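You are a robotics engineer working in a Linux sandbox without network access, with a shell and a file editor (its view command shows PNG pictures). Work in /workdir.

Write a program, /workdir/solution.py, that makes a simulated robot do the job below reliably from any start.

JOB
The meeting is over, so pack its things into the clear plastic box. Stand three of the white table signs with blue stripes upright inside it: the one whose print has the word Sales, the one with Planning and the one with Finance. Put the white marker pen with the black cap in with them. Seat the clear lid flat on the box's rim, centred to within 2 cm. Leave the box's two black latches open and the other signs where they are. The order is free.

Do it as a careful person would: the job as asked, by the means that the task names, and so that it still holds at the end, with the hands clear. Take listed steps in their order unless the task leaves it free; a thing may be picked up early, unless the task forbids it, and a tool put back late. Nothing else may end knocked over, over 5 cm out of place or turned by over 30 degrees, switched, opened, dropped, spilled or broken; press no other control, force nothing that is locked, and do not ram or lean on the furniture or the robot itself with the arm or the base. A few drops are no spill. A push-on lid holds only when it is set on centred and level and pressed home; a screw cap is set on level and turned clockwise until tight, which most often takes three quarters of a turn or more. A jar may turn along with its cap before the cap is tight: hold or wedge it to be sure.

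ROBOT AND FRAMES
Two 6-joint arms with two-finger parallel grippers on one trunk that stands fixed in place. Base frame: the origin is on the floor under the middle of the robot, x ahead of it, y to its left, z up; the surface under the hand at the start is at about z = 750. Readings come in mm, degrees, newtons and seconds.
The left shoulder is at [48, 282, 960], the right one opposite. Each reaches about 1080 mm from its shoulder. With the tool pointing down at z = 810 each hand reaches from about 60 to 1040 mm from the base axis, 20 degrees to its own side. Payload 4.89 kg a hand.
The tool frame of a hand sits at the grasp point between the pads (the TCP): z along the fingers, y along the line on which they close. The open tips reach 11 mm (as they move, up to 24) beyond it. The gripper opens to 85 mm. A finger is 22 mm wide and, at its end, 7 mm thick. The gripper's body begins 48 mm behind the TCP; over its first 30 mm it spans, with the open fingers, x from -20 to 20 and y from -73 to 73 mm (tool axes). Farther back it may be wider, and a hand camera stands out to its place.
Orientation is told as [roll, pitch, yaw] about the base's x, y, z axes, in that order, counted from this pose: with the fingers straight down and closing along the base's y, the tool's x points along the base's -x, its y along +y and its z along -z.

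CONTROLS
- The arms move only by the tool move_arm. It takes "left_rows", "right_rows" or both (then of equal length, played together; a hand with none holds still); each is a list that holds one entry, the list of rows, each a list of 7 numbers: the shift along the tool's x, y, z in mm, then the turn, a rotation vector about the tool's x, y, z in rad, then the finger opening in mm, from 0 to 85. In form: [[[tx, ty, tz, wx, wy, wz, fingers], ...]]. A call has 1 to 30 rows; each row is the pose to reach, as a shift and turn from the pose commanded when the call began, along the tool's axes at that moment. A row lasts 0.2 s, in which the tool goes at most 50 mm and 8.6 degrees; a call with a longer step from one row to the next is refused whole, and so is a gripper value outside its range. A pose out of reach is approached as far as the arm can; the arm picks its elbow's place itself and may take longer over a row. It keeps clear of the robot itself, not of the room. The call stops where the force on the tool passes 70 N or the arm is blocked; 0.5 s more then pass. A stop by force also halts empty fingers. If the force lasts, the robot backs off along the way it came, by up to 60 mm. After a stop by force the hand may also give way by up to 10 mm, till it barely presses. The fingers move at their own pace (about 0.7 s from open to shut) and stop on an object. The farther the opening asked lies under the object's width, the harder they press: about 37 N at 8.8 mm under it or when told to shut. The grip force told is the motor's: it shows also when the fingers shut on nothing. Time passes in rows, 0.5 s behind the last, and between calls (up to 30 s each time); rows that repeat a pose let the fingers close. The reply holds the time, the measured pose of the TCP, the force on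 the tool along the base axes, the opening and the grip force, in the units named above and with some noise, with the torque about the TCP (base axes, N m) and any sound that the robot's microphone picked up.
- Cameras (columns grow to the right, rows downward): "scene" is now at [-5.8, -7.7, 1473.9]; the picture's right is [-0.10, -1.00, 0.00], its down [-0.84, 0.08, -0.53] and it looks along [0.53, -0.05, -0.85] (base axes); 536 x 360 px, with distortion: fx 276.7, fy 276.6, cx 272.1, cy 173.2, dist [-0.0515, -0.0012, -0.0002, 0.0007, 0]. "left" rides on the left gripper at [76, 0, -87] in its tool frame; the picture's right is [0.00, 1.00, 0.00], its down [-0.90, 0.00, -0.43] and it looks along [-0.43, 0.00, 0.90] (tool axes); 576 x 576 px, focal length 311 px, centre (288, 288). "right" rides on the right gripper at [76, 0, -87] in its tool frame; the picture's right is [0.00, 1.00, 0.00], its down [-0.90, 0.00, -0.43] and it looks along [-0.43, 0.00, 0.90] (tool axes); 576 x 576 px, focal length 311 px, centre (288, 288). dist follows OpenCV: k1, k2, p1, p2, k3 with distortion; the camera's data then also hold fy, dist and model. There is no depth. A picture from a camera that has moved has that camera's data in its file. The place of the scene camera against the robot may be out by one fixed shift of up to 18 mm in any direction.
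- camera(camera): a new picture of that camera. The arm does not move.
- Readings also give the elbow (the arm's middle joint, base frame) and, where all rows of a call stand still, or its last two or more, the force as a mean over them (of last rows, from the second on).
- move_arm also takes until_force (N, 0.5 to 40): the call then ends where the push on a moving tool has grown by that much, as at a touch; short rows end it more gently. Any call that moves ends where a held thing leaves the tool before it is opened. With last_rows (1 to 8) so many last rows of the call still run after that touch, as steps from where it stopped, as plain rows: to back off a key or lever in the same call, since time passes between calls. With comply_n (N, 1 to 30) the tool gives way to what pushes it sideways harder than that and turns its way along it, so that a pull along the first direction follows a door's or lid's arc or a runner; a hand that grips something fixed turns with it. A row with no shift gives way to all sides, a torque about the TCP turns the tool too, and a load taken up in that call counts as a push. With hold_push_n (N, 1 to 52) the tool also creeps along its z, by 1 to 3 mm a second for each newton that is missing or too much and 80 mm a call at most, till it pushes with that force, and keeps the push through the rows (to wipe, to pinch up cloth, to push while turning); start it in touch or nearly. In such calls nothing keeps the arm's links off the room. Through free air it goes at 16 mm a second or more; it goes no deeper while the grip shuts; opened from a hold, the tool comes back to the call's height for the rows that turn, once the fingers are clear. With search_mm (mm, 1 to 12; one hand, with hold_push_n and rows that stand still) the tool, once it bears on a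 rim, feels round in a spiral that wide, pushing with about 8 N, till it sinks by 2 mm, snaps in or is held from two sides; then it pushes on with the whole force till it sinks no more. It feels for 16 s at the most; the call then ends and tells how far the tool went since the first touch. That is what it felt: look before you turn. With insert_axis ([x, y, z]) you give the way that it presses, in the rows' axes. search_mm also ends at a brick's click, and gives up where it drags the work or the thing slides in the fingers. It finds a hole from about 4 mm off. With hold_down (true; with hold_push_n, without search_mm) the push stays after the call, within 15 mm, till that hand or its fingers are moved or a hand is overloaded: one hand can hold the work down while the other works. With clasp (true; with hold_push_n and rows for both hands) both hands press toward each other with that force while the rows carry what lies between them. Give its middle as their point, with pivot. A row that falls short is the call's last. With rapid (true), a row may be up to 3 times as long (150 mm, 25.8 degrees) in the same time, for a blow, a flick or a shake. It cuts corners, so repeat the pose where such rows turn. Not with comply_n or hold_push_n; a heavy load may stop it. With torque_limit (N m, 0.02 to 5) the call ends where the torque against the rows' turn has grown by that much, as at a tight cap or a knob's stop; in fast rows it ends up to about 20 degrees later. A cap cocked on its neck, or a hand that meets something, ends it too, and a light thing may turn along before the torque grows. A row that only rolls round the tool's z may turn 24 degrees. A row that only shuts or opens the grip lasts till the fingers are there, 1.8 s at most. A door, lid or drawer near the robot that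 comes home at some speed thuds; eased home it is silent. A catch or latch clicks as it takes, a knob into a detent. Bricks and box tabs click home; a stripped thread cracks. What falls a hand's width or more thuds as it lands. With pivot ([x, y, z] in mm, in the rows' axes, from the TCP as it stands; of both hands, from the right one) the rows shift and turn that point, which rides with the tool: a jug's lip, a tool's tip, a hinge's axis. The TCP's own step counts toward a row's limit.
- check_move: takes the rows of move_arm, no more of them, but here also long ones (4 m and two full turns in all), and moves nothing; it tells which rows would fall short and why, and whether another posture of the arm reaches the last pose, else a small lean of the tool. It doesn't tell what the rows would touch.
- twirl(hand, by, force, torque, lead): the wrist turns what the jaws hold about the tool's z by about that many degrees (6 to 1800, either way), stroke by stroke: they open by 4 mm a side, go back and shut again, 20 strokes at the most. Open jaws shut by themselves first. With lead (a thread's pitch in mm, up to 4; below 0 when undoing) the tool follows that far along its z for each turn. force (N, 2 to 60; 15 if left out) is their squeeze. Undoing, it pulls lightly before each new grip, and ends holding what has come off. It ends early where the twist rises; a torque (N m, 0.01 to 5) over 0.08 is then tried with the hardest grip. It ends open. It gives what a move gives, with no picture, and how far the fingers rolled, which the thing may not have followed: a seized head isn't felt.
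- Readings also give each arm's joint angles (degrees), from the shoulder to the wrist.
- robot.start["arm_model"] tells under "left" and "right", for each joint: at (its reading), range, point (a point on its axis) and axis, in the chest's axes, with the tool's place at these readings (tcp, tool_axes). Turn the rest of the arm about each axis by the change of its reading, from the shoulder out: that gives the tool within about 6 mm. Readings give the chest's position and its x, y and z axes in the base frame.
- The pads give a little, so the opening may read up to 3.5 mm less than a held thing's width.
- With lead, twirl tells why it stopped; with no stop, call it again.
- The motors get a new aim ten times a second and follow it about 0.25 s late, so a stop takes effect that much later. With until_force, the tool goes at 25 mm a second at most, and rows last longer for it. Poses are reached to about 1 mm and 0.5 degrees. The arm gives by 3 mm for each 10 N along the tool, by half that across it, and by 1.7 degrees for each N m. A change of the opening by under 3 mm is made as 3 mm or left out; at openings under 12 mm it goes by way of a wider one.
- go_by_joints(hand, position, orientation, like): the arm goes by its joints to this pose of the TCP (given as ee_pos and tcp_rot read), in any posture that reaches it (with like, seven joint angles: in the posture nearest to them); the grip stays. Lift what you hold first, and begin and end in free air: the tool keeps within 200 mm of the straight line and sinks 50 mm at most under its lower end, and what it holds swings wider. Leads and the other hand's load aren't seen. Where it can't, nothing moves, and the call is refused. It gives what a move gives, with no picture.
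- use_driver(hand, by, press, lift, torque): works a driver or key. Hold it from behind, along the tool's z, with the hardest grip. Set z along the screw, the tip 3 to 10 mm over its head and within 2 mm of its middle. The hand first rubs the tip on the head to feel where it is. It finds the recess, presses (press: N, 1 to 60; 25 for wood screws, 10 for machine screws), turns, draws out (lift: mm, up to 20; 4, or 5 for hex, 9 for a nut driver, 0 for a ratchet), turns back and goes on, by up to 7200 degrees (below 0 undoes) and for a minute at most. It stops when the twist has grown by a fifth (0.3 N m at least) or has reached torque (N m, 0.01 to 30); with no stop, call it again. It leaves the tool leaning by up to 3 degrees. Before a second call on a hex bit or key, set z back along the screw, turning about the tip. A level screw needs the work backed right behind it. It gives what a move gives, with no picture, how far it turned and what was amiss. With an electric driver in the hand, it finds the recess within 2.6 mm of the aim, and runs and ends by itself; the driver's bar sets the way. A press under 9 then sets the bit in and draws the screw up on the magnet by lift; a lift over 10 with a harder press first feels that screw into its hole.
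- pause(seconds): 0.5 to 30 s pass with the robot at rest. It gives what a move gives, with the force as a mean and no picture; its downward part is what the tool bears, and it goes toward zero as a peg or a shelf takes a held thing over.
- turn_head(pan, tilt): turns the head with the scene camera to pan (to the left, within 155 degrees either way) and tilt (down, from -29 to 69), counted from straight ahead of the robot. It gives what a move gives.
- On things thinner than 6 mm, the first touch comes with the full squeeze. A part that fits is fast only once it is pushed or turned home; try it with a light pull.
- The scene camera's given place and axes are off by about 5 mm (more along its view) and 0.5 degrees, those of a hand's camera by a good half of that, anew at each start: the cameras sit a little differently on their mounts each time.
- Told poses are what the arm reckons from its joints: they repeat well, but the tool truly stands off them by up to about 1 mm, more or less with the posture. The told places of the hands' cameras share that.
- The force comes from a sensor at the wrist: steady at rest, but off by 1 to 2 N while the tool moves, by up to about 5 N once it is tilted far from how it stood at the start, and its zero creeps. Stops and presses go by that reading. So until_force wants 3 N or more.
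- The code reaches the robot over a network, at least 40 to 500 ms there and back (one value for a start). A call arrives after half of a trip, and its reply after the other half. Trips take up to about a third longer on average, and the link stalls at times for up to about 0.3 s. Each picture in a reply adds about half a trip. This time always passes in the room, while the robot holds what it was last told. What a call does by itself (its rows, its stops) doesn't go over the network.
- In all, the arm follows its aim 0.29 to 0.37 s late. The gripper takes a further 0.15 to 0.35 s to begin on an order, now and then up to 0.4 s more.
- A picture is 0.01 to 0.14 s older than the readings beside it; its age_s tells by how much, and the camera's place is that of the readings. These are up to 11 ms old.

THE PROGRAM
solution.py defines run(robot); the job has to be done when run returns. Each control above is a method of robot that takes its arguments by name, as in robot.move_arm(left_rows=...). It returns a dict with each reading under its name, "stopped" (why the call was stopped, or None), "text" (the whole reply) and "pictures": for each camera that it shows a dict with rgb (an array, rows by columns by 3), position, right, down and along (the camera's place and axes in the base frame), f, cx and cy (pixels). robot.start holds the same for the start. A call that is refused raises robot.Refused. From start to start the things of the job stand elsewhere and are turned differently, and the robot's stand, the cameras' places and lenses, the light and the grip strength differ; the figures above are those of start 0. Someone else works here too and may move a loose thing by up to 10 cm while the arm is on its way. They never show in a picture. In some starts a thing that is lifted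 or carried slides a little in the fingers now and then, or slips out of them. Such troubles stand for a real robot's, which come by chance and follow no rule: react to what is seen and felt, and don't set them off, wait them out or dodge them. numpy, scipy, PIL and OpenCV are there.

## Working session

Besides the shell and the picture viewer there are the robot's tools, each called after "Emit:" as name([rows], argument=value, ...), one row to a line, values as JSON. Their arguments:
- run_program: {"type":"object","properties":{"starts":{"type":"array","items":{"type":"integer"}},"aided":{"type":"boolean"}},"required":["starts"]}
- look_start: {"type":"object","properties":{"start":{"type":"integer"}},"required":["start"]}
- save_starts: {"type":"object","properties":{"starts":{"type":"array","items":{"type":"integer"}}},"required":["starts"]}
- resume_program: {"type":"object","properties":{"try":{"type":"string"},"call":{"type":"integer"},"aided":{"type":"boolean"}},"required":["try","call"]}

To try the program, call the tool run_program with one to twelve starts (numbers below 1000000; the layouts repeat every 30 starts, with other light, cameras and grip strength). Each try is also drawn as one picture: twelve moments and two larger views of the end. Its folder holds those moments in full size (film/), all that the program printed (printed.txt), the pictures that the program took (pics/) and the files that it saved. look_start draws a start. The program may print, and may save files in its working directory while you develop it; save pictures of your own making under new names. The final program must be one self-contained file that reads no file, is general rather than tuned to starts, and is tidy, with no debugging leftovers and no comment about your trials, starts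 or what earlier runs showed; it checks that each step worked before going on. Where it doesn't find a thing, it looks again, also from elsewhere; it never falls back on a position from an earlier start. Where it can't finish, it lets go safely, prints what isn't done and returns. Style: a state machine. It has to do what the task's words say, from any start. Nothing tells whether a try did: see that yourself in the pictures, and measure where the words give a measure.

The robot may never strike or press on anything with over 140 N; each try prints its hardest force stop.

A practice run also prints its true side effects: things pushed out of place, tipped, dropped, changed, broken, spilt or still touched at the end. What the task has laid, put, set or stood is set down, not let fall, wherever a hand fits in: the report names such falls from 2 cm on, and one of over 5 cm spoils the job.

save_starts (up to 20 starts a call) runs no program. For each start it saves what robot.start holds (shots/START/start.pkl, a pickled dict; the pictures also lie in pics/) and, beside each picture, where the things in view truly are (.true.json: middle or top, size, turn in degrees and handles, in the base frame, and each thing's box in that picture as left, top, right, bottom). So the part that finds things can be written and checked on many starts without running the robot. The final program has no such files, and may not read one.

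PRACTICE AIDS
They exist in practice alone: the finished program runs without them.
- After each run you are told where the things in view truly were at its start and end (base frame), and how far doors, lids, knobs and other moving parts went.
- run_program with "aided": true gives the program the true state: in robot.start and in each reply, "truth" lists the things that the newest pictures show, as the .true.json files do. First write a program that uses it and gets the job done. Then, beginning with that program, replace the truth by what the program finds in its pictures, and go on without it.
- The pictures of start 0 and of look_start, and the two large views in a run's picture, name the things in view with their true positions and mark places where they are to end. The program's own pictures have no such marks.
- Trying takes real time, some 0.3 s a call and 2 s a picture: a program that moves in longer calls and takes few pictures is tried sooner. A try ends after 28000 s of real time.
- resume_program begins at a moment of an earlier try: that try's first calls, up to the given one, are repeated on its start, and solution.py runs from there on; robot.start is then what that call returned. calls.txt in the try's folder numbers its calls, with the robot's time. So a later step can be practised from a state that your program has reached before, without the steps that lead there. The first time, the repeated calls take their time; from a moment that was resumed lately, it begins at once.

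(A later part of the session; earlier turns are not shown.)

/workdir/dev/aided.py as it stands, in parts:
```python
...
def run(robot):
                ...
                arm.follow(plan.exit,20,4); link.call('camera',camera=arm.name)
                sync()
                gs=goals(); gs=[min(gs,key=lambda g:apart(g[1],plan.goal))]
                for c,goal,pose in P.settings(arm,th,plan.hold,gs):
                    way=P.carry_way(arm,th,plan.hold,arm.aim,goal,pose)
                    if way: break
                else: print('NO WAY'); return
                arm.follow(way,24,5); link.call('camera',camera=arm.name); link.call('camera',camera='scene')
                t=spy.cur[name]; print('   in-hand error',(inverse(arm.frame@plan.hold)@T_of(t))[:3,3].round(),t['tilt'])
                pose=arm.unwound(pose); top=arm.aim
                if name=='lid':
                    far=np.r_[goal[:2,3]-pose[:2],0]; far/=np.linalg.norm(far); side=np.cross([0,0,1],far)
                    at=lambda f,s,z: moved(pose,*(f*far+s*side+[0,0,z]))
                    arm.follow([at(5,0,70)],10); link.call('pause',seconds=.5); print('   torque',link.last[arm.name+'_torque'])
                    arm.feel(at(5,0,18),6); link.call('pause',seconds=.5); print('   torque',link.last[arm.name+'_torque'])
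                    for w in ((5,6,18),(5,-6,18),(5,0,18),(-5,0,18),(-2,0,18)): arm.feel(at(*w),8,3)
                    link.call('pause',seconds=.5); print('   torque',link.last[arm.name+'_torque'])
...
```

Emit:
run_program(starts=[7,8,9,10,11,12,13,14,15,16,17,18], aided=true)

```text
start 7: the program ran to its end; ended at 290 s after 120 calls; force stops 0; side effects: sign tipped; storage box lid was dropped, not set down; sign was dropped, not set down; table sign was let fall 11 cm into its place; picture: runs/011_start7/film.png
truly, at the start (base frame, mm): table sign middle [818.0, -140.0, 804.0], turned 96.0 degrees; storage box top [619.0, 121.0, 754.0], turned -89.0 degrees; table sign middle [605.0, -711.0, 804.0], turned 67.0 degrees; table sign middle [401.0, 1.0, 804.0], turned -107.0 degrees; marker pen middle [558.0, 430.0, 759.0], turned -90.0 degrees; clear box lid middle [480.0, -295.0, 758.0], turned 8.0 degrees; rim of the clear storage box top [619.0, 121.0, 881.0], turned -89.0 degrees; right latch of the clear box middle [621.0, -87.0, 860.0], turned to 158.0 degrees (shut 0.0, open 158.0); clear storage box middle [619.0, 121.0, 822.0], turned -89.0 degrees; left latch of the clear box middle [617.0, 329.0, 860.0], turned to 158.0 degrees (shut 0.0, open 158.0)
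truly, at the end (base frame, mm): table sign middle [684.0, 82.0, 808.0], turned 91.0 degrees; storage box top [619.0, 122.0, 754.0], turned -89.0 degrees; table sign middle [679.0, -743.0, 764.0], turned 70.0 degrees; table sign middle [619.0, 80.0, 808.0], turned 91.0 degrees; marker pen middle [628.0, 229.0, 764.0], turned 91.0 degrees; clear box lid middle [402.0, -262.0, 758.0], turned 77.0 degrees; rim of the clear storage box top [619.0, 122.0, 881.0], turned -89.0 degrees; left latch of the clear box middle [617.0, 330.0, 860.0], turned to 158.0 degrees (shut 0.0, open 158.0)
truly, parts that move: right latch of the clear box turns from 0 (shut) to 158 (open) degrees: 158 at the start, 158 to 158 on the way, 158 at the end; left latch of the clear box turns from 0 (shut) to 158 (open) degrees: 158 at the start, 158 to 158 on the way, 158 at the end; right cable flap turns from 0 (shut) to 100 (open) degrees: -0 at the start, -0 to -0 on the way, -0 at the end; earbud case lid turns from 0 (shut) to 100 (open) degrees: -0 at the start, -0 to -0 on the way, -0 at the end; canister flap turns from 0 (shut) to 130 (open) degrees: -0 at the start, -0 to -0 on the way, -0 at the end; right pedestal top drawer slides from 0 (shut) to 360 (open) mm: 0 at the start, 0 to 0 on the way, 0 at the end; drawer key turns from 0 (shut) to 90 (open) degrees: 90 at the start, 90 to 90 on the way, 90 at the end
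END {'sign0': ([-41.0, -64.0, 0.0], 0), 'sign1': ([-866.0, -45.0, -26.0], 103), 'sign2': ([-42.0, 1.0, 0.0], 0), 'pen': ([107.0, -2.0, -3.0], 90), 'lid': ([-380.0, 224.0, -4.0], 0)}

start 8: the program ran to its end; ended at 246 s after 110 calls; force stops 0; side effects: sign tipped; sign was dropped, not set down; table sign was let fall 17 cm into its place; picture: runs/011_start8/film.png
truly, at the start (base frame, mm): table sign middle [834.0, -198.0, 804.0], turned 102.0 degrees; storage box top [647.0, 196.0, 754.0], turned 113.0 degrees; table sign middle [559.0, -557.0, 804.0], turned 153.0 degrees; table sign middle [361.0, 42.0, 804.0], turned -102.0 degrees; marker pen middle [558.0, 480.0, 759.0], turned -90.0 degrees; clear box lid middle [530.0, -260.0, 758.0], turned 8.0 degrees; rim of the clear storage box top [647.0, 196.0, 881.0], turned 113.0 degrees; right latch of the clear box middle [565.0, 387.0, 860.0], turned to 158.0 degrees (shut 0.0, open 158.0); clear storage box middle [647.0, 196.0, 822.0], turned 113.0 degrees; left latch of the clear box middle [729.0, 4.0, 860.0], turned to 158.0 degrees (shut 0.0, open 158.0); black marker pen cap middle [611.0, 480.0, 760.0], turned -90.0 degrees
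truly, at the end (base frame, mm): table sign middle [603.0, 131.0, 808.0], turned -67.0 degrees; table sign middle [742.0, -503.0, 764.0], turned 154.0 degrees; table sign middle [661.0, 158.0, 808.0], turned 113.0 degrees; marker pen middle [613.0, 295.0, 764.0], turned 113.0 degrees; clear box lid middle [647.0, 196.0, 889.0], turned 113.0 degrees; rim of the clear storage box top [645.0, 195.0, 881.0], turned 113.0 degrees; right latch of the clear box middle [565.0, 386.0, 860.0], turned to 158.0 degrees (shut 0.0, open 158.0)
truly, parts that move: right latch of the clear box turns from 0 (shut) to 158 (open) degrees: 158 at the start, 158 to 158 on the way, 158 at the end; left latch of the clear box turns from 0 (shut) to 158 (open) degrees: 158 at the start, 158 to 158 on the way, 158 at the end; right cable flap turns from 0 (shut) to 100 (open) degrees: -0 at the start, -0 to -0 on the way, -0 at the end; earbud case lid turns from 0 (shut) to 100 (open) degrees: -0 at the start, -0 to -0 on the way, -0 at the end; canister flap turns from 0 (shut) to 130 (open) degrees: -0 at the start, -0 to -0 on the way, -0 at the end; right pedestal top drawer slides from 0 (shut) to 360 (open) mm: 0 at the start, 0 to 0 on the way, 0 at the end
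END {'sign0': ([-43.0, 64.0, 0.0], 0), 'sign1': ([-680.0, 183.0, -26.0], 103), 'sign2': ([-40.0, -0.0, 0.0], 0), 'pen': ([105.0, -1.0, -3.0], 90), 'lid': ([0.0, -2.0, 127.0], 0)}

start 9: the program ran to its end; ended at 211 s after 79 calls; force stops 0; side effects: storage box lid was dropped, not set down; picture: runs/011_start9/film.png
truly, at the start (base frame, mm): table sign middle [761.0, -330.0, 804.0], turned -67.0 degrees; storage box top [608.0, 160.0, 754.0], turned 107.0 degrees; table sign middle [497.0, -627.0, 804.0], turned 130.0 degrees; table sign middle [279.0, -11.0, 804.0], turned -99.0 degrees; marker pen middle [508.0, 430.0, 759.0], turned -90.0 degrees; clear box lid middle [418.0, -314.0, 758.0], turned 8.0 degrees; rim of the clear storage box top [608.0, 160.0, 881.0], turned 107.0 degrees; clear storage box middle [608.0, 160.0, 822.0], turned 107.0 degrees; right latch of the clear box middle [546.0, 358.0, 860.0], turned to 158.0 degrees (shut 0.0, open 158.0); left latch of the clear box middle [670.0, -39.0, 860.0], turned to 158.0 degrees (shut 0.0, open 158.0)
truly, at the end (base frame, mm): table sign middle [680.0, 141.0, 808.0], turned 107.0 degrees; storage box top [608.0, 160.0, 754.0], turned 107.0 degrees; table sign middle [559.0, 103.0, 808.0], turned 107.0 degrees; table sign middle [620.0, 123.0, 808.0], turned 107.0 degrees; marker pen middle [567.0, 263.0, 764.0], turned 107.0 degrees; clear box lid middle [608.0, -156.0, 852.0], turned 71.0 degrees; rim of the clear storage box top [608.0, 160.0, 881.0], turned 107.0 degrees; right latch of the clear box middle [546.0, 358.0, 860.0], turned to 158.0 degrees (shut 0.0, open 158.0); table sign middle [650.0, 600.0, 804.0], turned -76.0 degrees; earbud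 case lid middle [795.0, -562.0, 937.0], turned to -0.0 degrees (shut 0.0, open 100.0)
truly, parts that move: right latch of the clear box turns from 0 (shut) to 158 (open) degrees: 158 at the start, 158 to 158 on the way, 158 at the end; left latch of the clear box turns from 0 (shut) to 158 (open) degrees: 158 at the start, 158 to 158 on the way, 158 at the end; earbud case lid turns from 0 (shut) to 100 (open) degrees: -0 at the start, -0 to -0 on the way, -0 at the end; right cable flap turns from 0 (shut) to 100 (open) degrees: -0 at the start, -0 to -0 on the way, -0 at the end; right pedestal top drawer slides from 0 (shut) to 360 (open) mm: 0 at the start, 0 to 0 on the way, 0 at the end; canister flap turns from 0 (shut) to 130 (open) degrees: -0 at the start, -0 to -0 on the way, -0 at the end; drawer key turns from 0 (shut) to 90 (open) degrees: 90 at the start, 90 to 90 on the way, 90 at the end
END {'sign0': ([-39.0, -63.0, 0.0], 0), 'sign1': ([-40.0, 64.0, 0.0], 0), 'sign2': ([-39.0, -1.0, 0.0], 0), 'pen': ([110.0, 18.0, 0.0], 90), 'lid': ([-302.0, 92.0, -11.0], 24)}

start 10: the program ran to its end; ended at 207 s after 89 calls; force stops 0; side effects: none; picture: runs/011_start10/film.png
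truly, at the start (base frame, mm): table sign middle [784.0, 6.0, 804.0], turned 99.0 degrees; storage box top [569.0, 221.0, 754.0], turned -89.0 degrees; table sign middle [519.0, -482.0, 804.0], turned 66.0 degrees; table sign middle [289.0, 141.0, 804.0], turned -87.0 degrees; marker pen middle [508.0, 530.0, 759.0], turned -90.0 degrees; clear box lid middle [429.0, -179.0, 758.0], turned 8.0 degrees; rim of the clear storage box top [569.0, 221.0, 881.0], turned -89.0 degrees; left latch of the clear box middle [567.0, 429.0, 860.0], turned to 158.0 degrees (shut 0.0, open 158.0); right latch of the clear box middle [571.0, 13.0, 860.0], turned to 158.0 degrees (shut 0.0, open 158.0); clear storage box middle [569.0, 221.0, 822.0], turned -89.0 degrees; power bank middle [846.0, -391.0, 917.0], turned -133.0 degrees; earbud case lid middle [795.0, -462.0, 937.0], turned to -0.0 degrees (shut 0.0, open 100.0); earbud case middle [795.0, -462.0, 916.0], turned -70.0 degrees; canister flap middle [906.0, -441.0, 1032.0], turned to -0.0 degrees (shut 0.0, open 130.0); yellow canister lid middle [905.0, -442.0, 1020.0], turned -123.0 degrees
truly, at the end (base frame, mm): table sign middle [634.0, 181.0, 808.0], turned 92.0 degrees; storage box top [568.0, 220.0, 754.0], turned -89.0 degrees; table sign middle [506.0, 178.0, 808.0], turned 91.0 degrees; table sign middle [568.0, 180.0, 808.0], turned 91.0 degrees; marker pen middle [556.0, 328.0, 764.0], turned 92.0 degrees; clear box lid middle [569.0, 220.0, 889.0], turned 91.0 degrees; rim of the clear storage box top [568.0, 220.0, 881.0], turned -89.0 degrees; left latch of the clear box middle [564.0, 428.0, 860.0], turned to 158.0 degrees (shut 0.0, open 158.0)
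truly, parts that move: left latch of the clear box turns from 0 (shut) to 158 (open) degrees: 158 at the start, 158 to 158 on the way, 158 at the end; right latch of the clear box turns from 0 (shut) to 158 (open) degrees: 158 at the start, 158 to 158 on the way, 158 at the end; earbud case lid turns from 0 (shut) to 100 (open) degrees: -0 at the start, -0 to -0 on the way, -0 at the end; canister flap turns from 0 (shut) to 130 (open) degrees: -0 at the start, -0 to -0 on the way, -0 at the end; right cable flap turns from 0 (shut) to 100 (open) degrees: -0 at the start, -0 to -0 on the way, -0 at the end; right pedestal top drawer slides from 0 (shut) to 360 (open) mm: 0 at the start, 0 to 0 on the way, 0 at the end
END {'sign0': ([-40.0, -65.0, 0.0], 0), 'sign1': ([-41.0, 63.0, 0.0], 0), 'sign2': ([-40.0, 1.0, 0.0], 0), 'pen': ([108.0, 19.0, -1.0], 90), 'lid': ([-0.0, -1.0, 127.0], 0)}

start 11: the program ran to its end; ended at 204 s after 88 calls; force stops 0; side effects: none; picture: runs/011_start11/film.png
truly, at the start (base frame, mm): table sign middle [746.0, -240.0, 804.0], turned -72.0 degrees; storage box top [519.0, 221.0, 754.0], turned -89.0 degrees; table sign middle [355.0, -584.0, 804.0], turned -65.0 degrees; table sign middle [293.0, 280.0, 804.0], turned 80.0 degrees; marker pen middle [458.0, 530.0, 759.0], turned -90.0 degrees; clear box lid middle [430.0, -210.0, 758.0], turned 8.0 degrees; rim of the clear storage box top [519.0, 221.0, 881.0], turned -89.0 degrees; left latch of the clear box middle [517.0, 430.0, 860.0], turned to 158.0 degrees (shut 0.0, open 158.0); right latch of the clear box middle [521.0, 13.0, 860.0], turned to 158.0 degrees (shut 0.0, open 158.0); clear storage box middle [519.0, 221.0, 822.0], turned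 -89.0 degrees
truly, at the end (base frame, mm): table sign middle [456.0, 178.0, 808.0], turned -89.0 degrees; table sign middle [584.0, 179.0, 808.0], turned 91.0 degrees; table sign middle [521.0, 180.0, 808.0], turned 92.0 degrees; marker pen middle [508.0, 328.0, 764.0], turned 91.0 degrees; clear box lid middle [520.0, 221.0, 889.0], turned 91.0 degrees; rim of the clear storage box top [519.0, 220.0, 881.0], turned -89.0 degrees; left latch of the clear box middle [516.0, 428.0, 860.0], turned to 158.0 degrees (shut 0.0, open 158.0); earbud case lid middle [746.0, -461.0, 937.0], turned to -0.0 degrees (shut 0.0, open 100.0); earbud case middle [746.0, -461.0, 916.0], turned -70.0 degrees; table sign middle [600.0, 700.0, 804.0], turned -76.0 degrees
truly, parts that move: left latch of the clear box turns from 0 (shut) to 158 (open) degrees: 158 at the start, 158 to 158 on the way, 158 at the end; right latch of the clear box turns from 0 (shut) to 158 (open) degrees: 158 at the start, 158 to 158 on the way, 158 at the end; earbud case lid turns from 0 (shut) to 100 (open) degrees: -0 at the start, -0 to -0 on the way, -0 at the end; right cable flap turns from 0 (shut) to 100 (open) degrees: -0 at the start, -0 to -0 on the way, -0 at the end; canister flap turns from 0 (shut) to 130 (open) degrees: -0 at the start, -0 to -0 on the way, -0 at the end; right pedestal top drawer slides from 0 (shut) to 360 (open) mm: 0 at the start, 0 to 0 on the way, 0 at the end
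END {'sign0': ([-41.0, 64.0, 0.0], 0), 'sign1': ([-42.0, -64.0, 0.0], 0), 'sign2': ([-40.0, -1.0, 0.0], 0), 'pen': ([108.0, 18.0, -1.0], 90), 'lid': ([1.0, -1.0, 127.0], 0)}

start 12: the program ran to its end; ended at 219 s after 91 calls; force stops 0; side effects: none; picture: runs/011_start12/film.png
truly, at the start (base frame, mm): table sign middle [837.0, -146.0, 804.0], turned 102.0 degrees; storage box top [619.0, 121.0, 754.0], turned -89.0 degrees; table sign middle [692.0, -636.0, 804.0], turned 60.0 degrees; table sign middle [375.0, 53.0, 804.0], turned -113.0 degrees; marker pen middle [558.0, 430.0, 759.0], turned -90.0 degrees; clear box lid middle [467.0, -337.0, 758.0], turned 8.0 degrees; rim of the clear storage box top [619.0, 121.0, 881.0], turned -89.0 degrees; left latch of the clear box middle [617.0, 329.0, 860.0], turned to 158.0 degrees (shut 0.0, open 158.0); clear storage box middle [619.0, 121.0, 822.0], turned -89.0 degrees; right latch of the clear box middle [621.0, -87.0, 860.0], turned to 158.0 degrees (shut 0.0, open 158.0); earbud case lid middle [845.0, -562.0, 937.0], turned to -0.0 degrees (shut 0.0, open 100.0)
truly, at the end (base frame, mm): table sign middle [555.0, 77.0, 808.0], turned -89.0 degrees; table sign middle [682.0, 81.0, 808.0], turned 91.0 degrees; table sign middle [619.0, 78.0, 808.0], turned 91.0 degrees; marker pen middle [625.0, 234.0, 764.0], turned -89.0 degrees; clear box lid middle [618.0, 121.0, 889.0], turned 91.0 degrees; rim of the clear storage box top [618.0, 119.0, 881.0], turned -89.0 degrees; left latch of the clear box middle [615.0, 328.0, 860.0], turned to 158.0 degrees (shut 0.0, open 158.0)
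truly, parts that move: left latch of the clear box turns from 0 (shut) to 158 (open) degrees: 158 at the start, 158 to 158 on the way, 158 at the end; right latch of the clear box turns from 0 (shut) to 158 (open) degrees: 158 at the start, 158 to 158 on the way, 158 at the end; earbud case lid turns from 0 (shut) to 100 (open) degrees: -0 at the start, -0 to -0 on the way, -0 at the end; right cable flap turns from 0 (shut) to 100 (open) degrees: -0 at the start, -0 to -0 on the way, -0 at the end; canister flap turns from 0 (shut) to 130 (open) degrees: -0 at the start, -0 to -0 on the way, -0 at the end; right pedestal top drawer slides from 0 (shut) to 360 (open) mm: 0 at the start, 0 to 0 on the way, 0 at the end
END {'sign0': ([-41.0, 64.0, 0.0], 0), 'sign1': ([-39.0, -63.0, 0.0], 0), 'sign2': ([-41.0, -0.0, 0.0], 0), 'pen': ([115.0, -18.0, -1.0], 90), 'lid': ([2.0, -0.0, 127.0], 0)}

start 13: the program ran to its end; ended at 253 s after 92 calls; force stops 0; side effects: none; picture: runs/011_start13/film.png
truly, at the start (base frame, mm): table sign middle [761.0, -330.0, 804.0], turned -67.0 degrees; storage box top [569.0, 121.0, 754.0], turned -89.0 degrees; table sign middle [464.0, -573.0, 804.0], turned -162.0 degrees; table sign middle [326.0, 187.0, 804.0], turned -107.0 degrees; marker pen middle [508.0, 430.0, 759.0], turned -90.0 degrees; clear box lid middle [429.0, -303.0, 758.0], turned 8.0 degrees; rim of the clear storage box top [569.0, 121.0, 881.0], turned -89.0 degrees; right latch of the clear box middle [571.0, -87.0, 860.0], turned to 158.0 degrees (shut 0.0, open 158.0); clear storage box middle [569.0, 121.0, 822.0], turned -89.0 degrees; left latch of the clear box middle [567.0, 329.0, 860.0], turned to 158.0 degrees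 (shut 0.0, open 158.0)
truly, at the end (base frame, mm): table sign middle [633.0, 81.0, 808.0], turned 91.0 degrees; table sign middle [504.0, 80.0, 808.0], turned 91.0 degrees; table sign middle [569.0, 81.0, 808.0], turned 91.0 degrees; marker pen middle [575.0, 228.0, 764.0], turned 91.0 degrees; clear box lid middle [568.0, 120.0, 889.0], turned -89.0 degrees; rim of the clear storage box top [568.0, 121.0, 881.0], turned -90.0 degrees; left latch of the clear box middle [567.0, 329.0, 860.0], turned to 158.0 degrees (shut 0.0, open 158.0); table sign middle [650.0, 600.0, 804.0], turned -76.0 degrees; earbud case lid middle [795.0, -562.0, 937.0], turned to -0.0 degrees (shut 0.0, open 100.0)
truly, parts that move: right latch of the clear box turns from 0 (shut) to 158 (open) degrees: 158 at the start, 158 to 158 on the way, 158 at the end; left latch of the clear box turns from 0 (shut) to 158 (open) degrees: 158 at the start, 158 to 158 on the way, 158 at the end; earbud case lid turns from 0 (shut) to 100 (open) degrees: -0 at the start, -0 to -0 on the way, -0 at the end; right cable flap turns from 0 (shut) to 100 (open) degrees: -0 at the start, -0 to -0 on the way, -0 at the end; canister flap turns from 0 (shut) to 130 (open) degrees: -0 at the start, -0 to -0 on the way, -0 at the end; right pedestal top drawer slides from 0 (shut) to 360 (open) mm: 0 at the start, 0 to 0 on the way, 0 at the end
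END {'sign0': ([-40.0, -65.0, 0.0], 0), 'sign1': ([-41.0, 64.0, 0.0], 0), 'sign2': ([-40.0, -1.0, 0.0], 0), 'pen': ([107.0, 2.0, -3.0], 90), 'lid': ([-1.0, 0.0, 127.0], 0)}

start 14: the program ran to its end; ended at 208 s after 90 calls; force stops 0; side effects: storage box lid was dropped, not set down; picture: runs/011_start14/film.png
truly, at the start (base frame, mm): table sign middle [752.0, -350.0, 804.0], turned 99.0 degrees; storage box top [569.0, 121.0, 754.0], turned -89.0 degrees; table sign middle [441.0, -711.0, 804.0], turned 27.0 degrees; table sign middle [309.0, 146.0, 804.0], turned 62.0 degrees; marker pen middle [508.0, 430.0, 759.0], turned -90.0 degrees; clear box lid middle [410.0, -387.0, 758.0], turned 8.0 degrees; rim of the clear storage box top [569.0, 121.0, 881.0], turned -89.0 degrees; clear storage box middle [569.0, 121.0, 822.0], turned -89.0 degrees; left latch of the clear box middle [567.0, 329.0, 860.0], turned to 158.0 degrees (shut 0.0, open 158.0); right latch of the clear box middle [571.0, -87.0, 860.0], turned to 158.0 degrees (shut 0.0, open 158.0); earbud case lid middle [795.0, -562.0, 937.0], turned to -0.0 degrees (shut 0.0, open 100.0); power bank middle [846.0, -491.0, 917.0], turned -133.0 degrees; earbud case middle [795.0, -562.0, 916.0], turned -70.0 degrees; canister flap middle [906.0, -541.0, 1032.0], turned to -0.0 degrees (shut 0.0, open 130.0); yellow canister lid middle [905.0, -542.0, 1020.0], turned -123.0 degrees; wipes canister middle [905.0, -542.0, 963.0], turned -123.0 degrees
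truly, at the end (base frame, mm): table sign middle [634.0, 82.0, 808.0], turned 91.0 degrees; table sign middle [506.0, 82.0, 808.0], turned 91.0 degrees; table sign middle [570.0, 82.0, 808.0], turned 91.0 degrees; marker pen middle [577.0, 230.0, 764.0], turned 91.0 degrees; clear box lid middle [462.0, -196.0, 848.0], turned -53.0 degrees; rim of the clear storage box top [569.0, 121.0, 881.0], turned -89.0 degrees; left latch of the clear box middle [567.0, 329.0, 860.0], turned to 158.0 degrees (shut 0.0, open 158.0); table sign middle [650.0, 600.0, 804.0], turned -76.0 degrees; earbud case lid middle [795.0, -562.0, 937.0], turned to -0.0 degrees (shut 0.0, open 100.0)
truly, parts that move: left latch of the clear box turns from 0 (shut) to 158 (open) degrees: 158 at the start, 158 to 158 on the way, 158 at the end; right latch of the clear box turns from 0 (shut) to 158 (open) degrees: 158 at the start, 158 to 158 on the way, 158 at the end; earbud case lid turns from 0 (shut) to 100 (open) degrees: -0 at the start, -0 to -0 on the way, -0 at the end; canister flap turns from 0 (shut) to 130 (open) degrees: -0 at the start, -0 to -0 on the way, -0 at the end; right cable flap turns from 0 (shut) to 100 (open) degrees: -0 at the start, -0 to -0 on the way, -0 at the end; right pedestal top drawer slides from 0 (shut) to 360 (open) mm: 0 at the start, 0 to 0 on the way, 0 at the end
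END {'sign0': ([-40.0, -64.0, 0.0], 0), 'sign1': ([-38.0, 64.0, 0.0], 0), 'sign2': ([-39.0, -0.0, 0.0], 0), 'pen': ([109.0, -1.0, -2.0], 90), 'lid': ([-315.0, 113.0, -10.0], 23)}

start 15: the program ran to its end; ended at 257 s after 103 calls; force stops 0; side effects: none; picture: runs/011_start15/film.png
truly, at the start (base frame, mm): table sign middle [761.0, -280.0, 804.0], turned -67.0 degrees; storage box top [562.0, 183.0, 754.0], turned -96.0 degrees; table sign middle [629.0, -634.0, 804.0], turned -171.0 degrees; table sign middle [314.0, 101.0, 804.0], turned -89.0 degrees; marker pen middle [508.0, 480.0, 759.0], turned -90.0 degrees; clear box lid middle [466.0, -230.0, 758.0], turned 8.0 degrees; rim of the clear storage box top [562.0, 183.0, 881.0], turned -96.0 degrees; right latch of the clear box middle [542.0, -24.0, 860.0], turned to 158.0 degrees (shut 0.0, open 158.0); clear storage box middle [562.0, 183.0, 822.0], turned -96.0 degrees; left latch of the clear box middle [582.0, 390.0, 860.0], turned to 158.0 degrees (shut 0.0, open 158.0)
truly, at the end (base frame, mm): table sign middle [623.0, 136.0, 808.0], turned 83.0 degrees; table sign middle [493.0, 152.0, 808.0], turned 84.0 degrees; table sign middle [557.0, 141.0, 808.0], turned 84.0 degrees; marker pen middle [583.0, 291.0, 764.0], turned 89.0 degrees; clear box lid middle [563.0, 182.0, 889.0], turned 84.0 degrees; rim of the clear storage box top [562.0, 183.0, 881.0], turned -96.0 degrees; left latch of the clear box middle [584.0, 390.0, 860.0], turned to 158.0 degrees (shut 0.0, open 158.0); earbud case lid middle [795.0, -512.0, 937.0], turned to -0.0 degrees (shut 0.0, open 100.0)
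truly, parts that move: right latch of the clear box turns from 0 (shut) to 158 (open) degrees: 158 at the start, 158 to 158 on the way, 158 at the end; left latch of the clear box turns from 0 (shut) to 158 (open) degrees: 158 at the start, 158 to 158 on the way, 158 at the end; right cable flap turns from 0 (shut) to 100 (open) degrees: -0 at the start, -0 to -0 on the way, -0 at the end; earbud case lid turns from 0 (shut) to 100 (open) degrees: -0 at the start, -0 to -0 on the way, -0 at the end; canister flap turns from 0 (shut) to 130 (open) degrees: -0 at the start, -0 to -0 on the way, -0 at the end; right pedestal top drawer slides from 0 (shut) to 360 (open) mm: 0 at the start, 0 to 0 on the way, 0 at the end
END {'sign0': ([-40.0, -66.0, 0.0], 0), 'sign1': ([-38.0, 65.0, 0.0], 0), 'sign2': ([-42.0, 1.0, 0.0], 0), 'pen': ([109.0, -1.0, -1.0], 90), 'lid': ([-1.0, -1.0, 127.0], 0)}

start 16: the program ran to its end; ended at 227 s after 100 calls; force stops 0; side effects: none; picture: runs/011_start16/film.png
truly, at the start (base frame, mm): table sign middle [713.0, -364.0, 804.0], turned 86.0 degrees; storage box top [614.0, 192.0, 754.0], turned -96.0 degrees; table sign middle [429.0, -608.0, 804.0], turned 134.0 degrees; table sign middle [351.0, 100.0, 804.0], turned -94.0 degrees; marker pen middle [508.0, 480.0, 759.0], turned -90.0 degrees; clear box lid middle [410.0, -267.0, 758.0], turned 8.0 degrees; rim of the clear storage box top [614.0, 192.0, 881.0], turned -96.0 degrees; left latch of the clear box middle [637.0, 399.0, 860.0], turned to 158.0 degrees (shut 0.0, open 158.0); clear storage box middle [614.0, 192.0, 822.0], turned -96.0 degrees; right latch of the clear box middle [591.0, -15.0, 860.0], turned to 158.0 degrees (shut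 0.0, open 158.0); black marker pen cap middle [561.0, 480.0, 760.0], turned -90.0 degrees; earbud case lid middle [796.0, -511.0, 937.0], turned to -0.0 degrees (shut 0.0, open 100.0)
truly, at the end (base frame, mm): table sign middle [545.0, 157.0, 808.0], turned 84.0 degrees; table sign middle [673.0, 144.0, 808.0], turned 84.0 degrees; table sign middle [608.0, 150.0, 808.0], turned 84.0 degrees; marker pen middle [616.0, 300.0, 764.0], turned 84.0 degrees; clear box lid middle [614.0, 192.0, 889.0], turned 84.0 degrees; rim of the clear storage box top [613.0, 191.0, 881.0], turned -96.0 degrees; left latch of the clear box middle [636.0, 397.0, 860.0], turned to 158.0 degrees (shut 0.0, open 158.0)
truly, parts that move: left latch of the clear box turns from 0 (shut) to 158 (open) degrees: 158 at the start, 158 to 158 on the way, 158 at the end; right latch of the clear box turns from 0 (shut) to 158 (open) degrees: 158 at the start, 158 to 158 on the way, 158 at the end; earbud case lid turns from 0 (shut) to 100 (open) degrees: -0 at the start, -0 to -0 on the way, -0 at the end; right cable flap turns from 0 (shut) to 100 (open) degrees: -0 at the start, -0 to -0 on the way, -0 at the end; canister flap turns from 0 (shut) to 130 (open) degrees: -0 at the start, -0 to -0 on the way, -0 at the end; right pedestal top drawer slides from 0 (shut) to 360 (open) mm: 0 at the start, 0 to 0 on the way, 0 at the end
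END {'sign0': ([-41.0, 64.0, 0.0], 0), 'sign1': ([-40.0, -65.0, 0.0], 0), 'sign2': ([-41.0, 1.0, 0.0], 0), 'pen': ([109.0, 17.0, 0.0], 90), 'lid': ([1.0, -1.0, 127.0], 0)}

start 17: the program ran to its end; ended at 246 s after 89 calls; force stops 0; side effects: none; picture: runs/011_start17/film.png
truly, at the start (base frame, mm): table sign middle [761.0, -230.0, 804.0], turned -67.0 degrees; storage box top [569.0, 221.0, 754.0], turned -89.0 degrees; table sign middle [466.0, -586.0, 804.0], turned 112.0 degrees; table sign middle [362.0, 171.0, 804.0], turned 82.0 degrees; marker pen middle [508.0, 530.0, 759.0], turned -90.0 degrees; clear box lid middle [426.0, -252.0, 758.0], turned 8.0 degrees; rim of the clear storage box top [569.0, 221.0, 881.0], turned -89.0 degrees; left latch of the clear box middle [567.0, 429.0, 860.0], turned to 158.0 degrees (shut 0.0, open 158.0); right latch of the clear box middle [571.0, 13.0, 860.0], turned to 158.0 degrees (shut 0.0, open 158.0); clear storage box middle [569.0, 221.0, 822.0], turned -89.0 degrees; earbud case lid middle [795.0, -462.0, 937.0], turned to -0.0 degrees (shut 0.0, open 100.0); power bank middle [846.0, -391.0, 917.0], turned -133.0 degrees; earbud case middle [795.0, -462.0, 916.0], turned -70.0 degrees; canister flap middle [906.0, -441.0, 1032.0], turned to -0.0 degrees (shut 0.0, open 130.0); yellow canister lid middle [905.0, -442.0, 1020.0], turned -123.0 degrees; wipes canister middle [905.0, -442.0, 963.0], turned -123.0 degrees
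truly, at the end (base frame, mm): table sign middle [569.0, 179.0, 808.0], turned 91.0 degrees; storage box top [568.0, 219.0, 754.0], turned -89.0 degrees; table sign middle [504.0, 178.0, 808.0], turned 91.0 degrees; table sign middle [633.0, 179.0, 808.0], turned 91.0 degrees; marker pen middle [557.0, 333.0, 764.0], turned -89.0 degrees; clear box lid middle [569.0, 220.0, 889.0], turned 91.0 degrees; rim of the clear storage box top [568.0, 219.0, 881.0], turned -89.0 degrees; left latch of the clear box middle [565.0, 427.0, 860.0], turned to 158.0 degrees (shut 0.0, open 158.0)
truly, parts that move: left latch of the clear box turns from 0 (shut) to 158 (open) degrees: 158 at the start, 158 to 158 on the way, 158 at the end; right latch of the clear box turns from 0 (shut) to 158 (open) degrees: 158 at the start, 158 to 158 on the way, 158 at the end; earbud case lid turns from 0 (shut) to 100 (open) degrees: -0 at the start, -0 to -0 on the way, -0 at the end; canister flap turns from 0 (shut) to 130 (open) degrees: -0 at the start, -0 to -0 on the way, -0 at the end; right cable flap turns from 0 (shut) to 100 (open) degrees: -0 at the start, -0 to -0 on the way, -0 at the end; right pedestal top drawer slides from 0 (shut) to 360 (open) mm: 0 at the start, 0 to 0 on the way, 0 at the end
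END {'sign0': ([-40.0, -0.0, 0.0], 0), 'sign1': ([-40.0, 65.0, 0.0], 0), 'sign2': ([-41.0, -64.0, 0.0], 0), 'pen': ([114.0, 0.0, -2.0], 90), 'lid': ([1.0, -1.0, 127.0], 0)}

start 18: the program ran to its end; ended at 285 s after 127 calls; force stops 0; side effects: none; picture: runs/011_start18/film.png
truly, at the start (base frame, mm): table sign middle [833.0, -122.0, 804.0], turned 104.0 degrees; storage box top [619.0, 121.0, 754.0], turned -89.0 degrees; table sign middle [355.0, -654.0, 804.0], turned 88.0 degrees; table sign middle [364.0, 234.0, 804.0], turned 95.0 degrees; marker pen middle [558.0, 430.0, 759.0], turned -90.0 degrees; clear box lid middle [508.0, -287.0, 758.0], turned 8.0 degrees; rim of the clear storage box top [619.0, 121.0, 881.0], turned -89.0 degrees; right latch of the clear box middle [621.0, -87.0, 860.0], turned to 158.0 degrees (shut 0.0, open 158.0); earbud case lid middle [845.0, -562.0, 937.0], turned to -0.0 degrees (shut 0.0, open 100.0); clear storage box middle [619.0, 121.0, 822.0], turned -89.0 degrees; power bank middle [896.0, -491.0, 917.0], turned -133.0 degrees; earbud case middle [845.0, -562.0, 916.0], turned -70.0 degrees; left latch of the clear box middle [617.0, 329.0, 860.0], turned to 158.0 degrees (shut 0.0, open 158.0); canister flap middle [956.0, -541.0, 1032.0], turned to -0.0 degrees (shut 0.0, open 130.0); yellow canister lid middle [955.0, -542.0, 1020.0], turned -123.0 degrees
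truly, at the end (base frame, mm): table sign middle [557.0, 80.0, 808.0], turned -89.0 degrees; storage box top [620.0, 122.0, 754.0], turned -90.0 degrees; table sign middle [685.0, 82.0, 808.0], turned 91.0 degrees; table sign middle [621.0, 82.0, 808.0], turned 91.0 degrees; marker pen middle [627.0, 212.0, 764.0], turned 91.0 degrees; clear box lid middle [619.0, 121.0, 889.0], turned -89.0 degrees; rim of the clear storage box top [620.0, 122.0, 881.0], turned -90.0 degrees; left latch of the clear box middle [618.0, 330.0, 860.0], turned to 158.0 degrees (shut 0.0, open 158.0)
truly, parts that move: right latch of the clear box turns from 0 (shut) to 158 (open) degrees: 158 at the start, 158 to 158 on the way, 158 at the end; earbud case lid turns from 0 (shut) to 100 (open) degrees: -0 at the start, -0 to -0 on the way, -0 at the end; left latch of the clear box turns from 0 (shut) to 158 (open) degrees: 158 at the start, 158 to 158 on the way, 158 at the end; canister flap turns from 0 (shut) to 130 (open) degrees: -0 at the start, -0 to -0 on the way, -0 at the end; right cable flap turns from 0 (shut) to 100 (open) degrees: -0 at the start, -0 to -0 on the way, -0 at the end; right pedestal top drawer slides from 0 (shut) to 360 (open) mm: 0 at the start, 0 to 0 on the way, 0 at the end
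END {'sign0': ([-42.0, 63.0, 0.0], 0), 'sign1': ([-40.0, -65.0, 0.0], 0), 'sign2': ([-40.0, -1.0, 0.0], 0), 'pen': ([90.0, 2.0, -3.0], 90), 'lid': ([-1.0, 1.0, 127.0], 0)}
```

```bash
cd /workdir && for s in 7 8 9 10 11 12 13 14 15 16 17 18; do echo == $s; grep -v "^   #" runs/011_start$s/log.txt | grep -v "set down\|torque" | sed -e 's/array(\[//; s/\])//; s/ plan [0-9.]*s//; s/the commanded pose.*//; s/in-hand error//; s/  */ /g; s/SETBACK the [a-z]* arm stopped on its way: stopped in/SB/' | tr '\n' ' ' | cut -c1-1100; echo; done
```

```text
== 7
pen ('left', 567., 430., 775., 0., -0., 0., 2)  [-0. 4. -2.] 90 sign2 ('left', 392., -28., 842., 0., -0., -107., 2)  [-1. -0. -0.] 0 sign0 ('right', 816., -140., 852., -10., -0., 96., 4) SB row 11 (right hand): the held thing left the tool;  sign0 ('right', 765., -185., 842., 0., -0., 96., 2)  [ -0. -1. -22.] 0 sign1 ('right', 605., -711., 842., 0., -0., 67., 2) SB row 8 (right hand): the held thing left the tool;  sign1 ('right', 605., -711., 842., 0., -0., 67., 2) SB row 10 (right hand): the held thing left the tool;  lid ('right', 461., -159., 781., 0., -0., 8., 2)  EXTRA {'heard': 'thud'} SB row 7 (right hand): the held thing left the tool;  lid ('right', 590., -419., 781., 0., -0., -169., 4) SB row 17 (right hand): the held thing left the tool;  lid ('right', 266., -231., 781., 0., -0., 77., 2) SB row 10 (right hand): the held thing left the tool;  

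== 8
pen ('left', 567., 483., 778., -8., -0., 0., 2)  [ 0. 2. -1.] 90 sign2 ('left', 361., 42., 842., 0., -0., -102., 2)  [ 0. 0. -5.] 0 sign0 ('right', 825., -169., 852., -18., -0., 102., 4)  [ 2. 0. -9.] 3 sign1 ('right', 612., -584., 842., 0., 15., -27., 2) SB row 8 (right hand): the held thing left the tool;  sign1 ('right', 619., -588., 842., 0., 15., -27., 2) SB row 6 (right hand): the held thing left the tool;  lid ('right', 511., -124., 781., 0., -0., 8., 2) SB row 8 (right hand): the held thing left the tool;  lid ('right', 509., -117., 781., 0., -0., 8., 2)  [ 1. 0. -46.] 9 

== 9
pen ('left', 517., 435., 780., -14., -0., 0., 2)  [-19. -6. -1.] 90 sign2 ('right', 279., -11., 842., 0., -0., -99., 2)  [ 1. -0. -0.] 0 sign0 ('right', 759., -331., 852., 10., -0., -67., 4)  [ 0. 1. -0.] 0 sign1 ('right', 497., -627., 842., 0., -0., -50., 2)  [-0. -1. 2.] 0 lid ('right', 399., -178., 781., 0., -0., 8., 2) SB row 15 (right hand): the held thing left the tool;  

== 10
pen ('left', 517., 530., 775., 0., -0., -0., 2)  [-19. -2. -0.] 90 sign2 ('left', 289., 141., 842., 0., -0., -87., 2)  [ 0. 0. -5.] 0 sign0 ('left', 780., 5., 851., -26., -0., 99., 4)  [-1. 1. -3.] 0 sign1 ('right', 519., -482., 842., 0., -0., 66., 2)  [ 0. -0. -0.] 0 lid ('right', 410., -43., 781., 0., -0., 8., 4)  [ -1. 1. -60.] 11 

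== 11
pen ('left', 467., 530., 775., 0., -0., -0., 2)  [-18. -3. -1.] 90 sign2 ('left', 293., 280., 842., 0., -0., 80., 2)  [ 1. -0. -1.] 0 sign0 ('right', 720., -164., 852., 10., -0., -72., 4)  [ 1. -0. -1.] 0 sign1 ('right', 355., -584., 842., 0., -0., -65., 2)  [-1. 0. -3.] 1 lid ('right', 411., -74., 781., 0., -0., 8., 2)  [ -1. 2. -68.] 13 

== 12
pen ('left', 567., 430., 775., 0., -0., 0., 2)  [ 1. 3. -2.] 90 sign2 ('left', 375., 53., 842., 0., -0., -113., 2)  [-0. 0. -0.] 1 sign0 ('right', 828., -117., 852., -18., -0., 102., 4)  [ 2. -1. -6.] 2 sign1 ('right', 692., -636., 842., 0., -0., 60., 2)  [ 2. -0. -11.] 0 lid ('right', 448., -201., 781., 0., -0., 8., 2)  [ -0. 2. -62.] 12 

== 13
pen ('left', 517., 430., 775., 0., -0., -0., 2)  [ 1. 3. -2.] 90 sign2 ('left', 326., 187., 842., 0., -0., -107., 2)  [-1. -0. 0.] 0 sign0 ('right', 759., -331., 852., 10., -0., -67., 4)  [-2. 0. 1.] 0 sign1 ('right', 464., -573., 842., 0., -0., -162., 2)  [ 1. -0. -1.] 0 lid ('right', 410., -167., 781., 0., -0., 8., 2)  [ 2. 1. -54.] 10 

== 14
pen ('left', 517., 430., 775., 0., -0., 0., 2)  [-1. 4. -5.] 89 sign2 ('left', 309., 146., 842., 0., -0., 62., 2) SB row 7 (left hand): the held thing left the tool;  sign2 ('left', 310., 146., 842., 0., -0., 62., 2)  [ 0. 1. -0.] 0 sign0 ('right', 752., -350., 842., 0., -0., -81., 2)  [-1. 0. -4.] 0 sign1 ('right', 441., -711., 842., 0., -0., 27., 2)  [ 1. -0. -6.] 0 lid ('right', 391., -251., 781., 0., -0., 8., 2) SB row 17 (right hand): the held thing left the tool;  

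== 15
pen ('left', 512., 480., 777., 0., 15., 180., 2)  [ -0. 11. -13.] 79 sign2 ('left', 314., 101., 842., 0., -0., -89., 2)  [-1. -0. -1.] 0 sign0 ('right', 759., -281., 852., 10., -0., -67., 4)  [-1. -1. -6.] 0 sign1 ('right', 629., -634., 842., 0., -0., -171., 2)  [ 2. -1. 2.] 0 lid ('right', 447., -94., 781., 0., -0., 8., 2) SB row 15 (right hand): the held thing left the tool;  lid ('right', 450., -113., 781., 0., -0., 9., 2)  [ 1. 3. -72.] 14 

== 16
pen ('left', 517., 480., 775., 0., -0., -0., 2)  [-18. -4. -1.] 90 sign2 ('left', 351., 100., 842., 0., -0., -94., 2)  [-1. -1. -5.] 0 sign0 ('right', 713., -364., 842., 0., -0., 86., 2)  [-1. -0. -1.] 0 sign1 ('right', 429., -608., 842., 0., -0., -46., 2)  EXTRA {'heard': 'thud'} SB row 11 (right hand): the held thing left the tool;  sign1 ('right', 428., -606., 842., 0., -0., -46., 2)  [ 0. -0. -4.] 0 lid ('right', 391., -131., 781., 0., -0., 8., 2)  [ -1. 0. -33.] 6 

== 17
pen ('left', 517., 530., 775., 0., -0., -0., 2)  [-18. -3. -0.] 90 sign2 ('left', 360., 171., 852., 10., 0., -98., 2)  [ 0. -0. -0.] 0 sign0 ('right', 749., -202., 842., 0., -0., -67., 4)  [-1. -0. -0.] 0 sign1 ('right', 466., -586., 842., 0., -0., 112., 2)  [ 1. -1. -1.] 0 lid ('right', 407., -116., 781., 0., -0., 8., 2)  [ -1. -1. -20.] 4 

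== 18
pen ('left', 567., 430., 775., 0., -0., 0., 2)  [-0. 4. -2.] 90 sign2 ('left', 364., 234., 842., 0., -0., 95., 2)  EXTRA {'heard': 'thud'} SB row 12 (left hand): the held thing left the tool;  sign2 ('left', 368., 233., 842., 0., -0., 96., 2)  [-0. -0. -6.] 0 sign0 ('right', 823., -94., 852., -18., -0., 104., 4)  [-1. 1. 0.] 0 sign1 ('right', 355., -654., 842., 0., -0., 88., 2)  [ 1. 1. -8.] 0 lid ('right', 489., -151., 781., 0., -0., 8., 2) SB row 7 (right hand): the held thing left the tool;  lid ('right', 488., -148., 781., 0., -0., 8., 4) SB row 18 (right hand): the held thing left the tool;  lid ('left', 491., 78., 926., 0., -0., 78., 2)  [ 2. 1. -58.] 11 
```

```bash
cd /workdir && for s in 7 8 9 14; do echo == $s; grep -B4 -A2 "left the tool" runs/011_start$s/log.txt | grep "#\|heard" | sed -e 's/the commanded.*//; s/stopped in row/row/; s/  */ /g' | cut -c1-190; done
```

```text
== 7
 #33 t98 left [397, 558, 1149] [0, 0, 0] w30.0 F[0.3, -0.1, 0.1] 
 #34 t103 right [800, -142, 945] [-10, 0, 96] w34.0 F[-0.6, 0.1, -0.3] 
 #36 t109 right [816, -140, 852] [-10, 0, 96] w34.0 F[-0.3, -0.2, -0.3] 
 #38 t112 right [817, -140, 854] [-10, 0, 96] w4.0 F[0.1, -0.4, 4.1] sign0=((825, -139, 807), 96, 10) 
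 #39 t114 right [764, -185, 952] [0, 0, 96] w0.0 F[0.1, 0.1, -0.6] sign0=((765, -185, 804), 96, 0) row 11 (right hand): the held thing left the tool; 
 #40 t116 pause 
 #43 t119 right [764, -185, 1012] [0, 0, 96] w0.0 F[0.2, -0.2, -0.7] 
 #59 t157 left [397, 559, 1149] [0, 0, 0] w30.0 F[0.2, 0.4, 0.0] 
 #60 t163 right [603, -711, 948] [0, 0, 67] w34.0 F[0.1, 0.9, -0.7] 
 #62 t170 right [604, -712, 845] [0, 0, 67] w34.0 F[0.3, -0.1, -0.2] 
 #64 t172 right [604, -712, 845] [0, 0, 67] w4.3 F[0.1, -0.2, -0.5] sign1=((604, -711, 804), 67, 0) 
 #65 t174 right [603, -711, 955] [0, 0, 67] w0.0 F[-0.3, 0.3, -0.8] sign1=((605, -711, 804), 67, 0) row 8 (right hand): the held thing left the tool; 
 #66 t176 pause 
 #69 t179 right [603, -711, 1015] [0, 0, 67] w0.0 F[0.3, 0.2, -0.9] 
 #70 t181 left [397, 559, 1149] [0, 0, 0] w30.0 F[-0.5, 0.7, 0.1] 
 #71 t183 right [605, -711, 945] [0, 0, 67] w34.0 F[-0.1, -0.2, 0.1] 
 #73 t190 right [605, -711, 842] [0, 0, 67] w34.0 F[0.3, -0.2, 0.2] 
 #75 t192 right [605, -711, 842] [0, 0, 67] w4.3 F[0.3, 0.8, -0.3] 
 #76 t195 right [605, -711, 990] [0, 0, 67] w0.0 F[-0.1, 0.5, -0.6] sign1=((679, -743, 764), 70, 103) row 10 (right hand): the held thing left the tool; 
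 #77 t197 pause 
 #80 t200 right [605, -711, 1050] [0, 0, 67] w0.0 F[0.1, -0.2, -0.8] 
 #84 t213 right [460, -159, 780] [0, 0, 8] w49.9 F[0.0, 0.2, 0.1] 
 #86 t215 right [460, -159, 781] [0, 0, 8] w28.8 F[0.3, 0.6, -0.2] lid=((480, -296, 758), 8, 0) 
 #87 t219 right [461, -158, 1033] [0, 0, 8] w27.1 F[-0.2, 0.4, -2.1] lid=((479, -292, 979), 8, 12) 
 EXTRA {'heard': 'thud'}
 #89 t222 right [467, -72, 1030] [0, 0, 34] w0.0 F[0.1, 0.0, -0.3] box=((619, 122, 754), -89, 0) pen=((628, 229, 764), 91, 90) lid=((563, -284, 772), 10, 4) row 7 (right hand): the held thin
 #90 t224 pause lid=((564, -284, 758), 11, 0) 
 #93 t227 right [467, -72, 1090] [0, 0, 34] w0.0 F[0.2, -0.2, -1.1] 
 #95 t235 right [590, -419, 891] [0, 0, -169] w50.4 F[0.3, 0.6, -0.1] 
 #97 t242 right [591, -419, 781] [0, 0, -169] w50.4 F[-0.1, 0.0, 0.1] 
 #99 t245 right [591, -419, 781] [0, 0, -169] w28.8 F[0.6, 0.0, -0.1] lid=((564, -283, 758), 11, 0) 
 #100 t249 right [564, -442, 1034] [0, 0, -169] w27.1 F[-0.2, 0.1, -2.3] lid=((536, -309, 979), 11, 12) 
 #102 t254 right [541, -285, 1030] [0, 0, -96] w0.0 F[0.0, -0.7, -0.8] lid=((400, -262, 763), 77, 3) row 17 (right hand): the held thing left the tool; 
 #103 t256 pause lid=((400, -262, 758), 77, 0) 
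 #106 t259 right [540, -285, 1090] [0, 0, -96] w0.0 F[-0.4, -0.4, -0.7] 
 #107 t260 left [397, 559, 1149] [0, 0, 0] w30.0 F[0.0, 0.8, 0.2] 
 #108 t266 right [266, -232, 891] [0, 0, 77] w49.9 F[0.2, 0.0, -0.2] 
 #110 t274 right [266, -232, 781] [0, 0, 77] w49.9 F[-0.2, -0.4, 0.1] 
 #112 t277 right [266, -232, 781] [0, 0, 77] w28.8 F[-0.4, -0.9, -0.4] lid=((401, -262, 758), 77, 0) 
 #113 t279 right [265, -232, 935] [0, 0, 77] w0.0 F[0.4, 0.2, -0.5] lid=((402, -262, 758), 77, 0) row 10 (right hand): the held thing left the tool; 
 #114 t281 pause 
 #117 t284 right [265, -232, 995] [0, 0, 77] w0.0 F[0.0, 0.3, -1.0] 
== 8
 #49 t134 left [400, 560, 1150] [0, 0, 0] w30.1 F[-0.5, -0.6, 0.1] 
 #50 t139 right [635, -597, 950] [0, 14, -27] w34.0 F[0.2, 0.5, -0.3] 
 #52 t146 right [612, -585, 848] [0, 14, -27] w34.0 F[0.8, 0.6, 0.0] 
 #54 t148 right [612, -585, 848] [0, 14, -27] w4.0 F[0.7, 1.0, 0.1] sign1=((559, -558, 804), 153, 0) 
 #55 t150 right [611, -584, 967] [0, 14, -27] w0.0 F[0.3, 1.0, -0.5] sign1=((566, -561, 804), 153, 0) row 8 (right hand): the held thing left the tool; 
 #56 t152 pause 
 #59 t154 right [611, -584, 1027] [0, 14, -27] w0.0 F[0.4, 0.2, -1.0] 
 #61 t158 right [644, -600, 944] [0, 15, -27] w34.0 F[0.0, 0.6, 0.1] 
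 #63 t164 right [619, -588, 842] [0, 15, -27] w34.0 F[1.0, 0.7, -0.2] 
 #65 t166 right [619, -588, 842] [0, 15, -27] w4.3 F[0.6, 1.2, -0.7] 
 #66 t169 right [619, -588, 1010] [0, 15, -27] w4.0 F[0.9, 0.4, -1.7] sign1=((566, -561, 972), 153, 0) 
 #68 t172 right [636, -492, 1010] [0, 15, -32] w0.0 F[0.2, 0.1, -0.6] sign1=((742, -503, 764), 154, 103) row 6 (right hand): the held thing left the tool; 
 #69 t173 pause 
 #72 t176 right [636, -492, 1070] [0, 15, -32] w0.0 F[0.4, 0.8, -1.0] 
 #73 t177 left [400, 560, 1150] [0, 0, 0] w30.1 F[-0.5, -0.4, -0.2] 
 #74 t180 right [511, -124, 890] [0, 0, 8] w49.7 F[0.1, 0.3, 0.0] 
 #76 t187 right [511, -124, 780] [0, 0, 8] w49.7 F[0.3, 0.5, 0.1] 
 #78 t189 right [511, -124, 781] [0, 0, 8] w28.8 F[0.1, 0.8, 0.4] lid=((530, -261, 758), 8, 0) 
 #79 t192 right [511, -124, 900] [0, 0, 8] w0.0 F[0.2, 0.3, 0.0] lid=((528, -253, 758), 8, 0) row 8 (right hand): the held thing left the tool; 
 #80 t193 pause 
 #83 t195 right [510, -124, 960] [0, 0, 8] w0.0 F[-0.4, -0.3, -0.7] 
== 9
 #67 t190 right [398, -177, 781] [0, 0, 8] w50.0 F[0.0, -0.1, -0.1] 
 #69 t192 right [398, -177, 781] [0, 0, 8] w28.8 F[-0.5, -0.4, 1.1] 
 #70 t197 right [397, -177, 1034] [0, 0, 8] w27.3 F[-0.4, -0.2, -2.6] lid=((415, -312, 981), 8, 11) 
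 #71 t0 camera lid=((415, -312, 982), 8, 11) 
 #72 t201 right [449, 19, 1025] [0, 0, 73] w0.0 F[-0.4, -0.3, -0.1] lid=((595, -106, 876), 69, 24) row 15 (right hand): the held thing left the tool; 
 #73 t203 pause lid=((608, -156, 852), 71, 24) 
 #76 t205 right [449, 19, 1085] [0, 0, 73] w0.0 F[0.2, 0.3, -1.3] 
== 14
 #18 t50 left [340, 154, 946] [-2, 0, 34] w34.4 F[0.4, 0.0, -0.4] 
 #19 t52 left [310, 145, 946] [0, 0, 62] w34.4 F[0.1, -0.1, -0.3] 
 #21 t58 left [310, 145, 843] [0, 0, 62] w34.4 F[-0.3, 0.2, -0.5] 
 #23 t60 left [310, 145, 843] [0, 0, 62] w4.0 F[-0.1, 0.3, -0.3] sign2=((310, 146, 804), 62, 0) 
 #24 t62 left [310, 145, 949] [0, 0, 62] w0.0 F[0.1, -0.1, -0.6] row 7 (left hand): the held thing left the tool; 
 #25 t63 pause 
 #28 t65 left [310, 145, 1009] [0, 0, 62] w0.0 F[0.2, -0.1, -0.4] 
 #76 t182 right [391, -250, 893] [0, 0, 8] w50.0 F[0.4, -0.1, 0.0] 
 #78 t189 right [391, -251, 783] [0, 0, 8] w50.0 F[-0.1, -0.3, 0.5] 
 #80 t191 right [390, -251, 783] [0, 0, 8] w27.9 F[0.0, -0.3, 0.5] lid=((410, -389, 758), 8, 0) 
 #81 t195 right [392, -250, 1036] [0, 0, 8] w26.8 F[-0.6, 0.0, -2.0] lid=((411, -385, 985), 8, 10) 
 #83 t199 right [621, 24, 1024] [0, 0, -63] w0.0 F[0.2, -0.3, 0.0] lid=((466, -173, 857), -54, 24) row 17 (right hand): the held thing left the tool; 
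 #84 t200 pause lid=((462, -196, 848), -53, 23) 
 #87 t202 right [622, 24, 1084] [0, 0, -63] w0.0 F[-0.5, -0.1, 0.0] 
```

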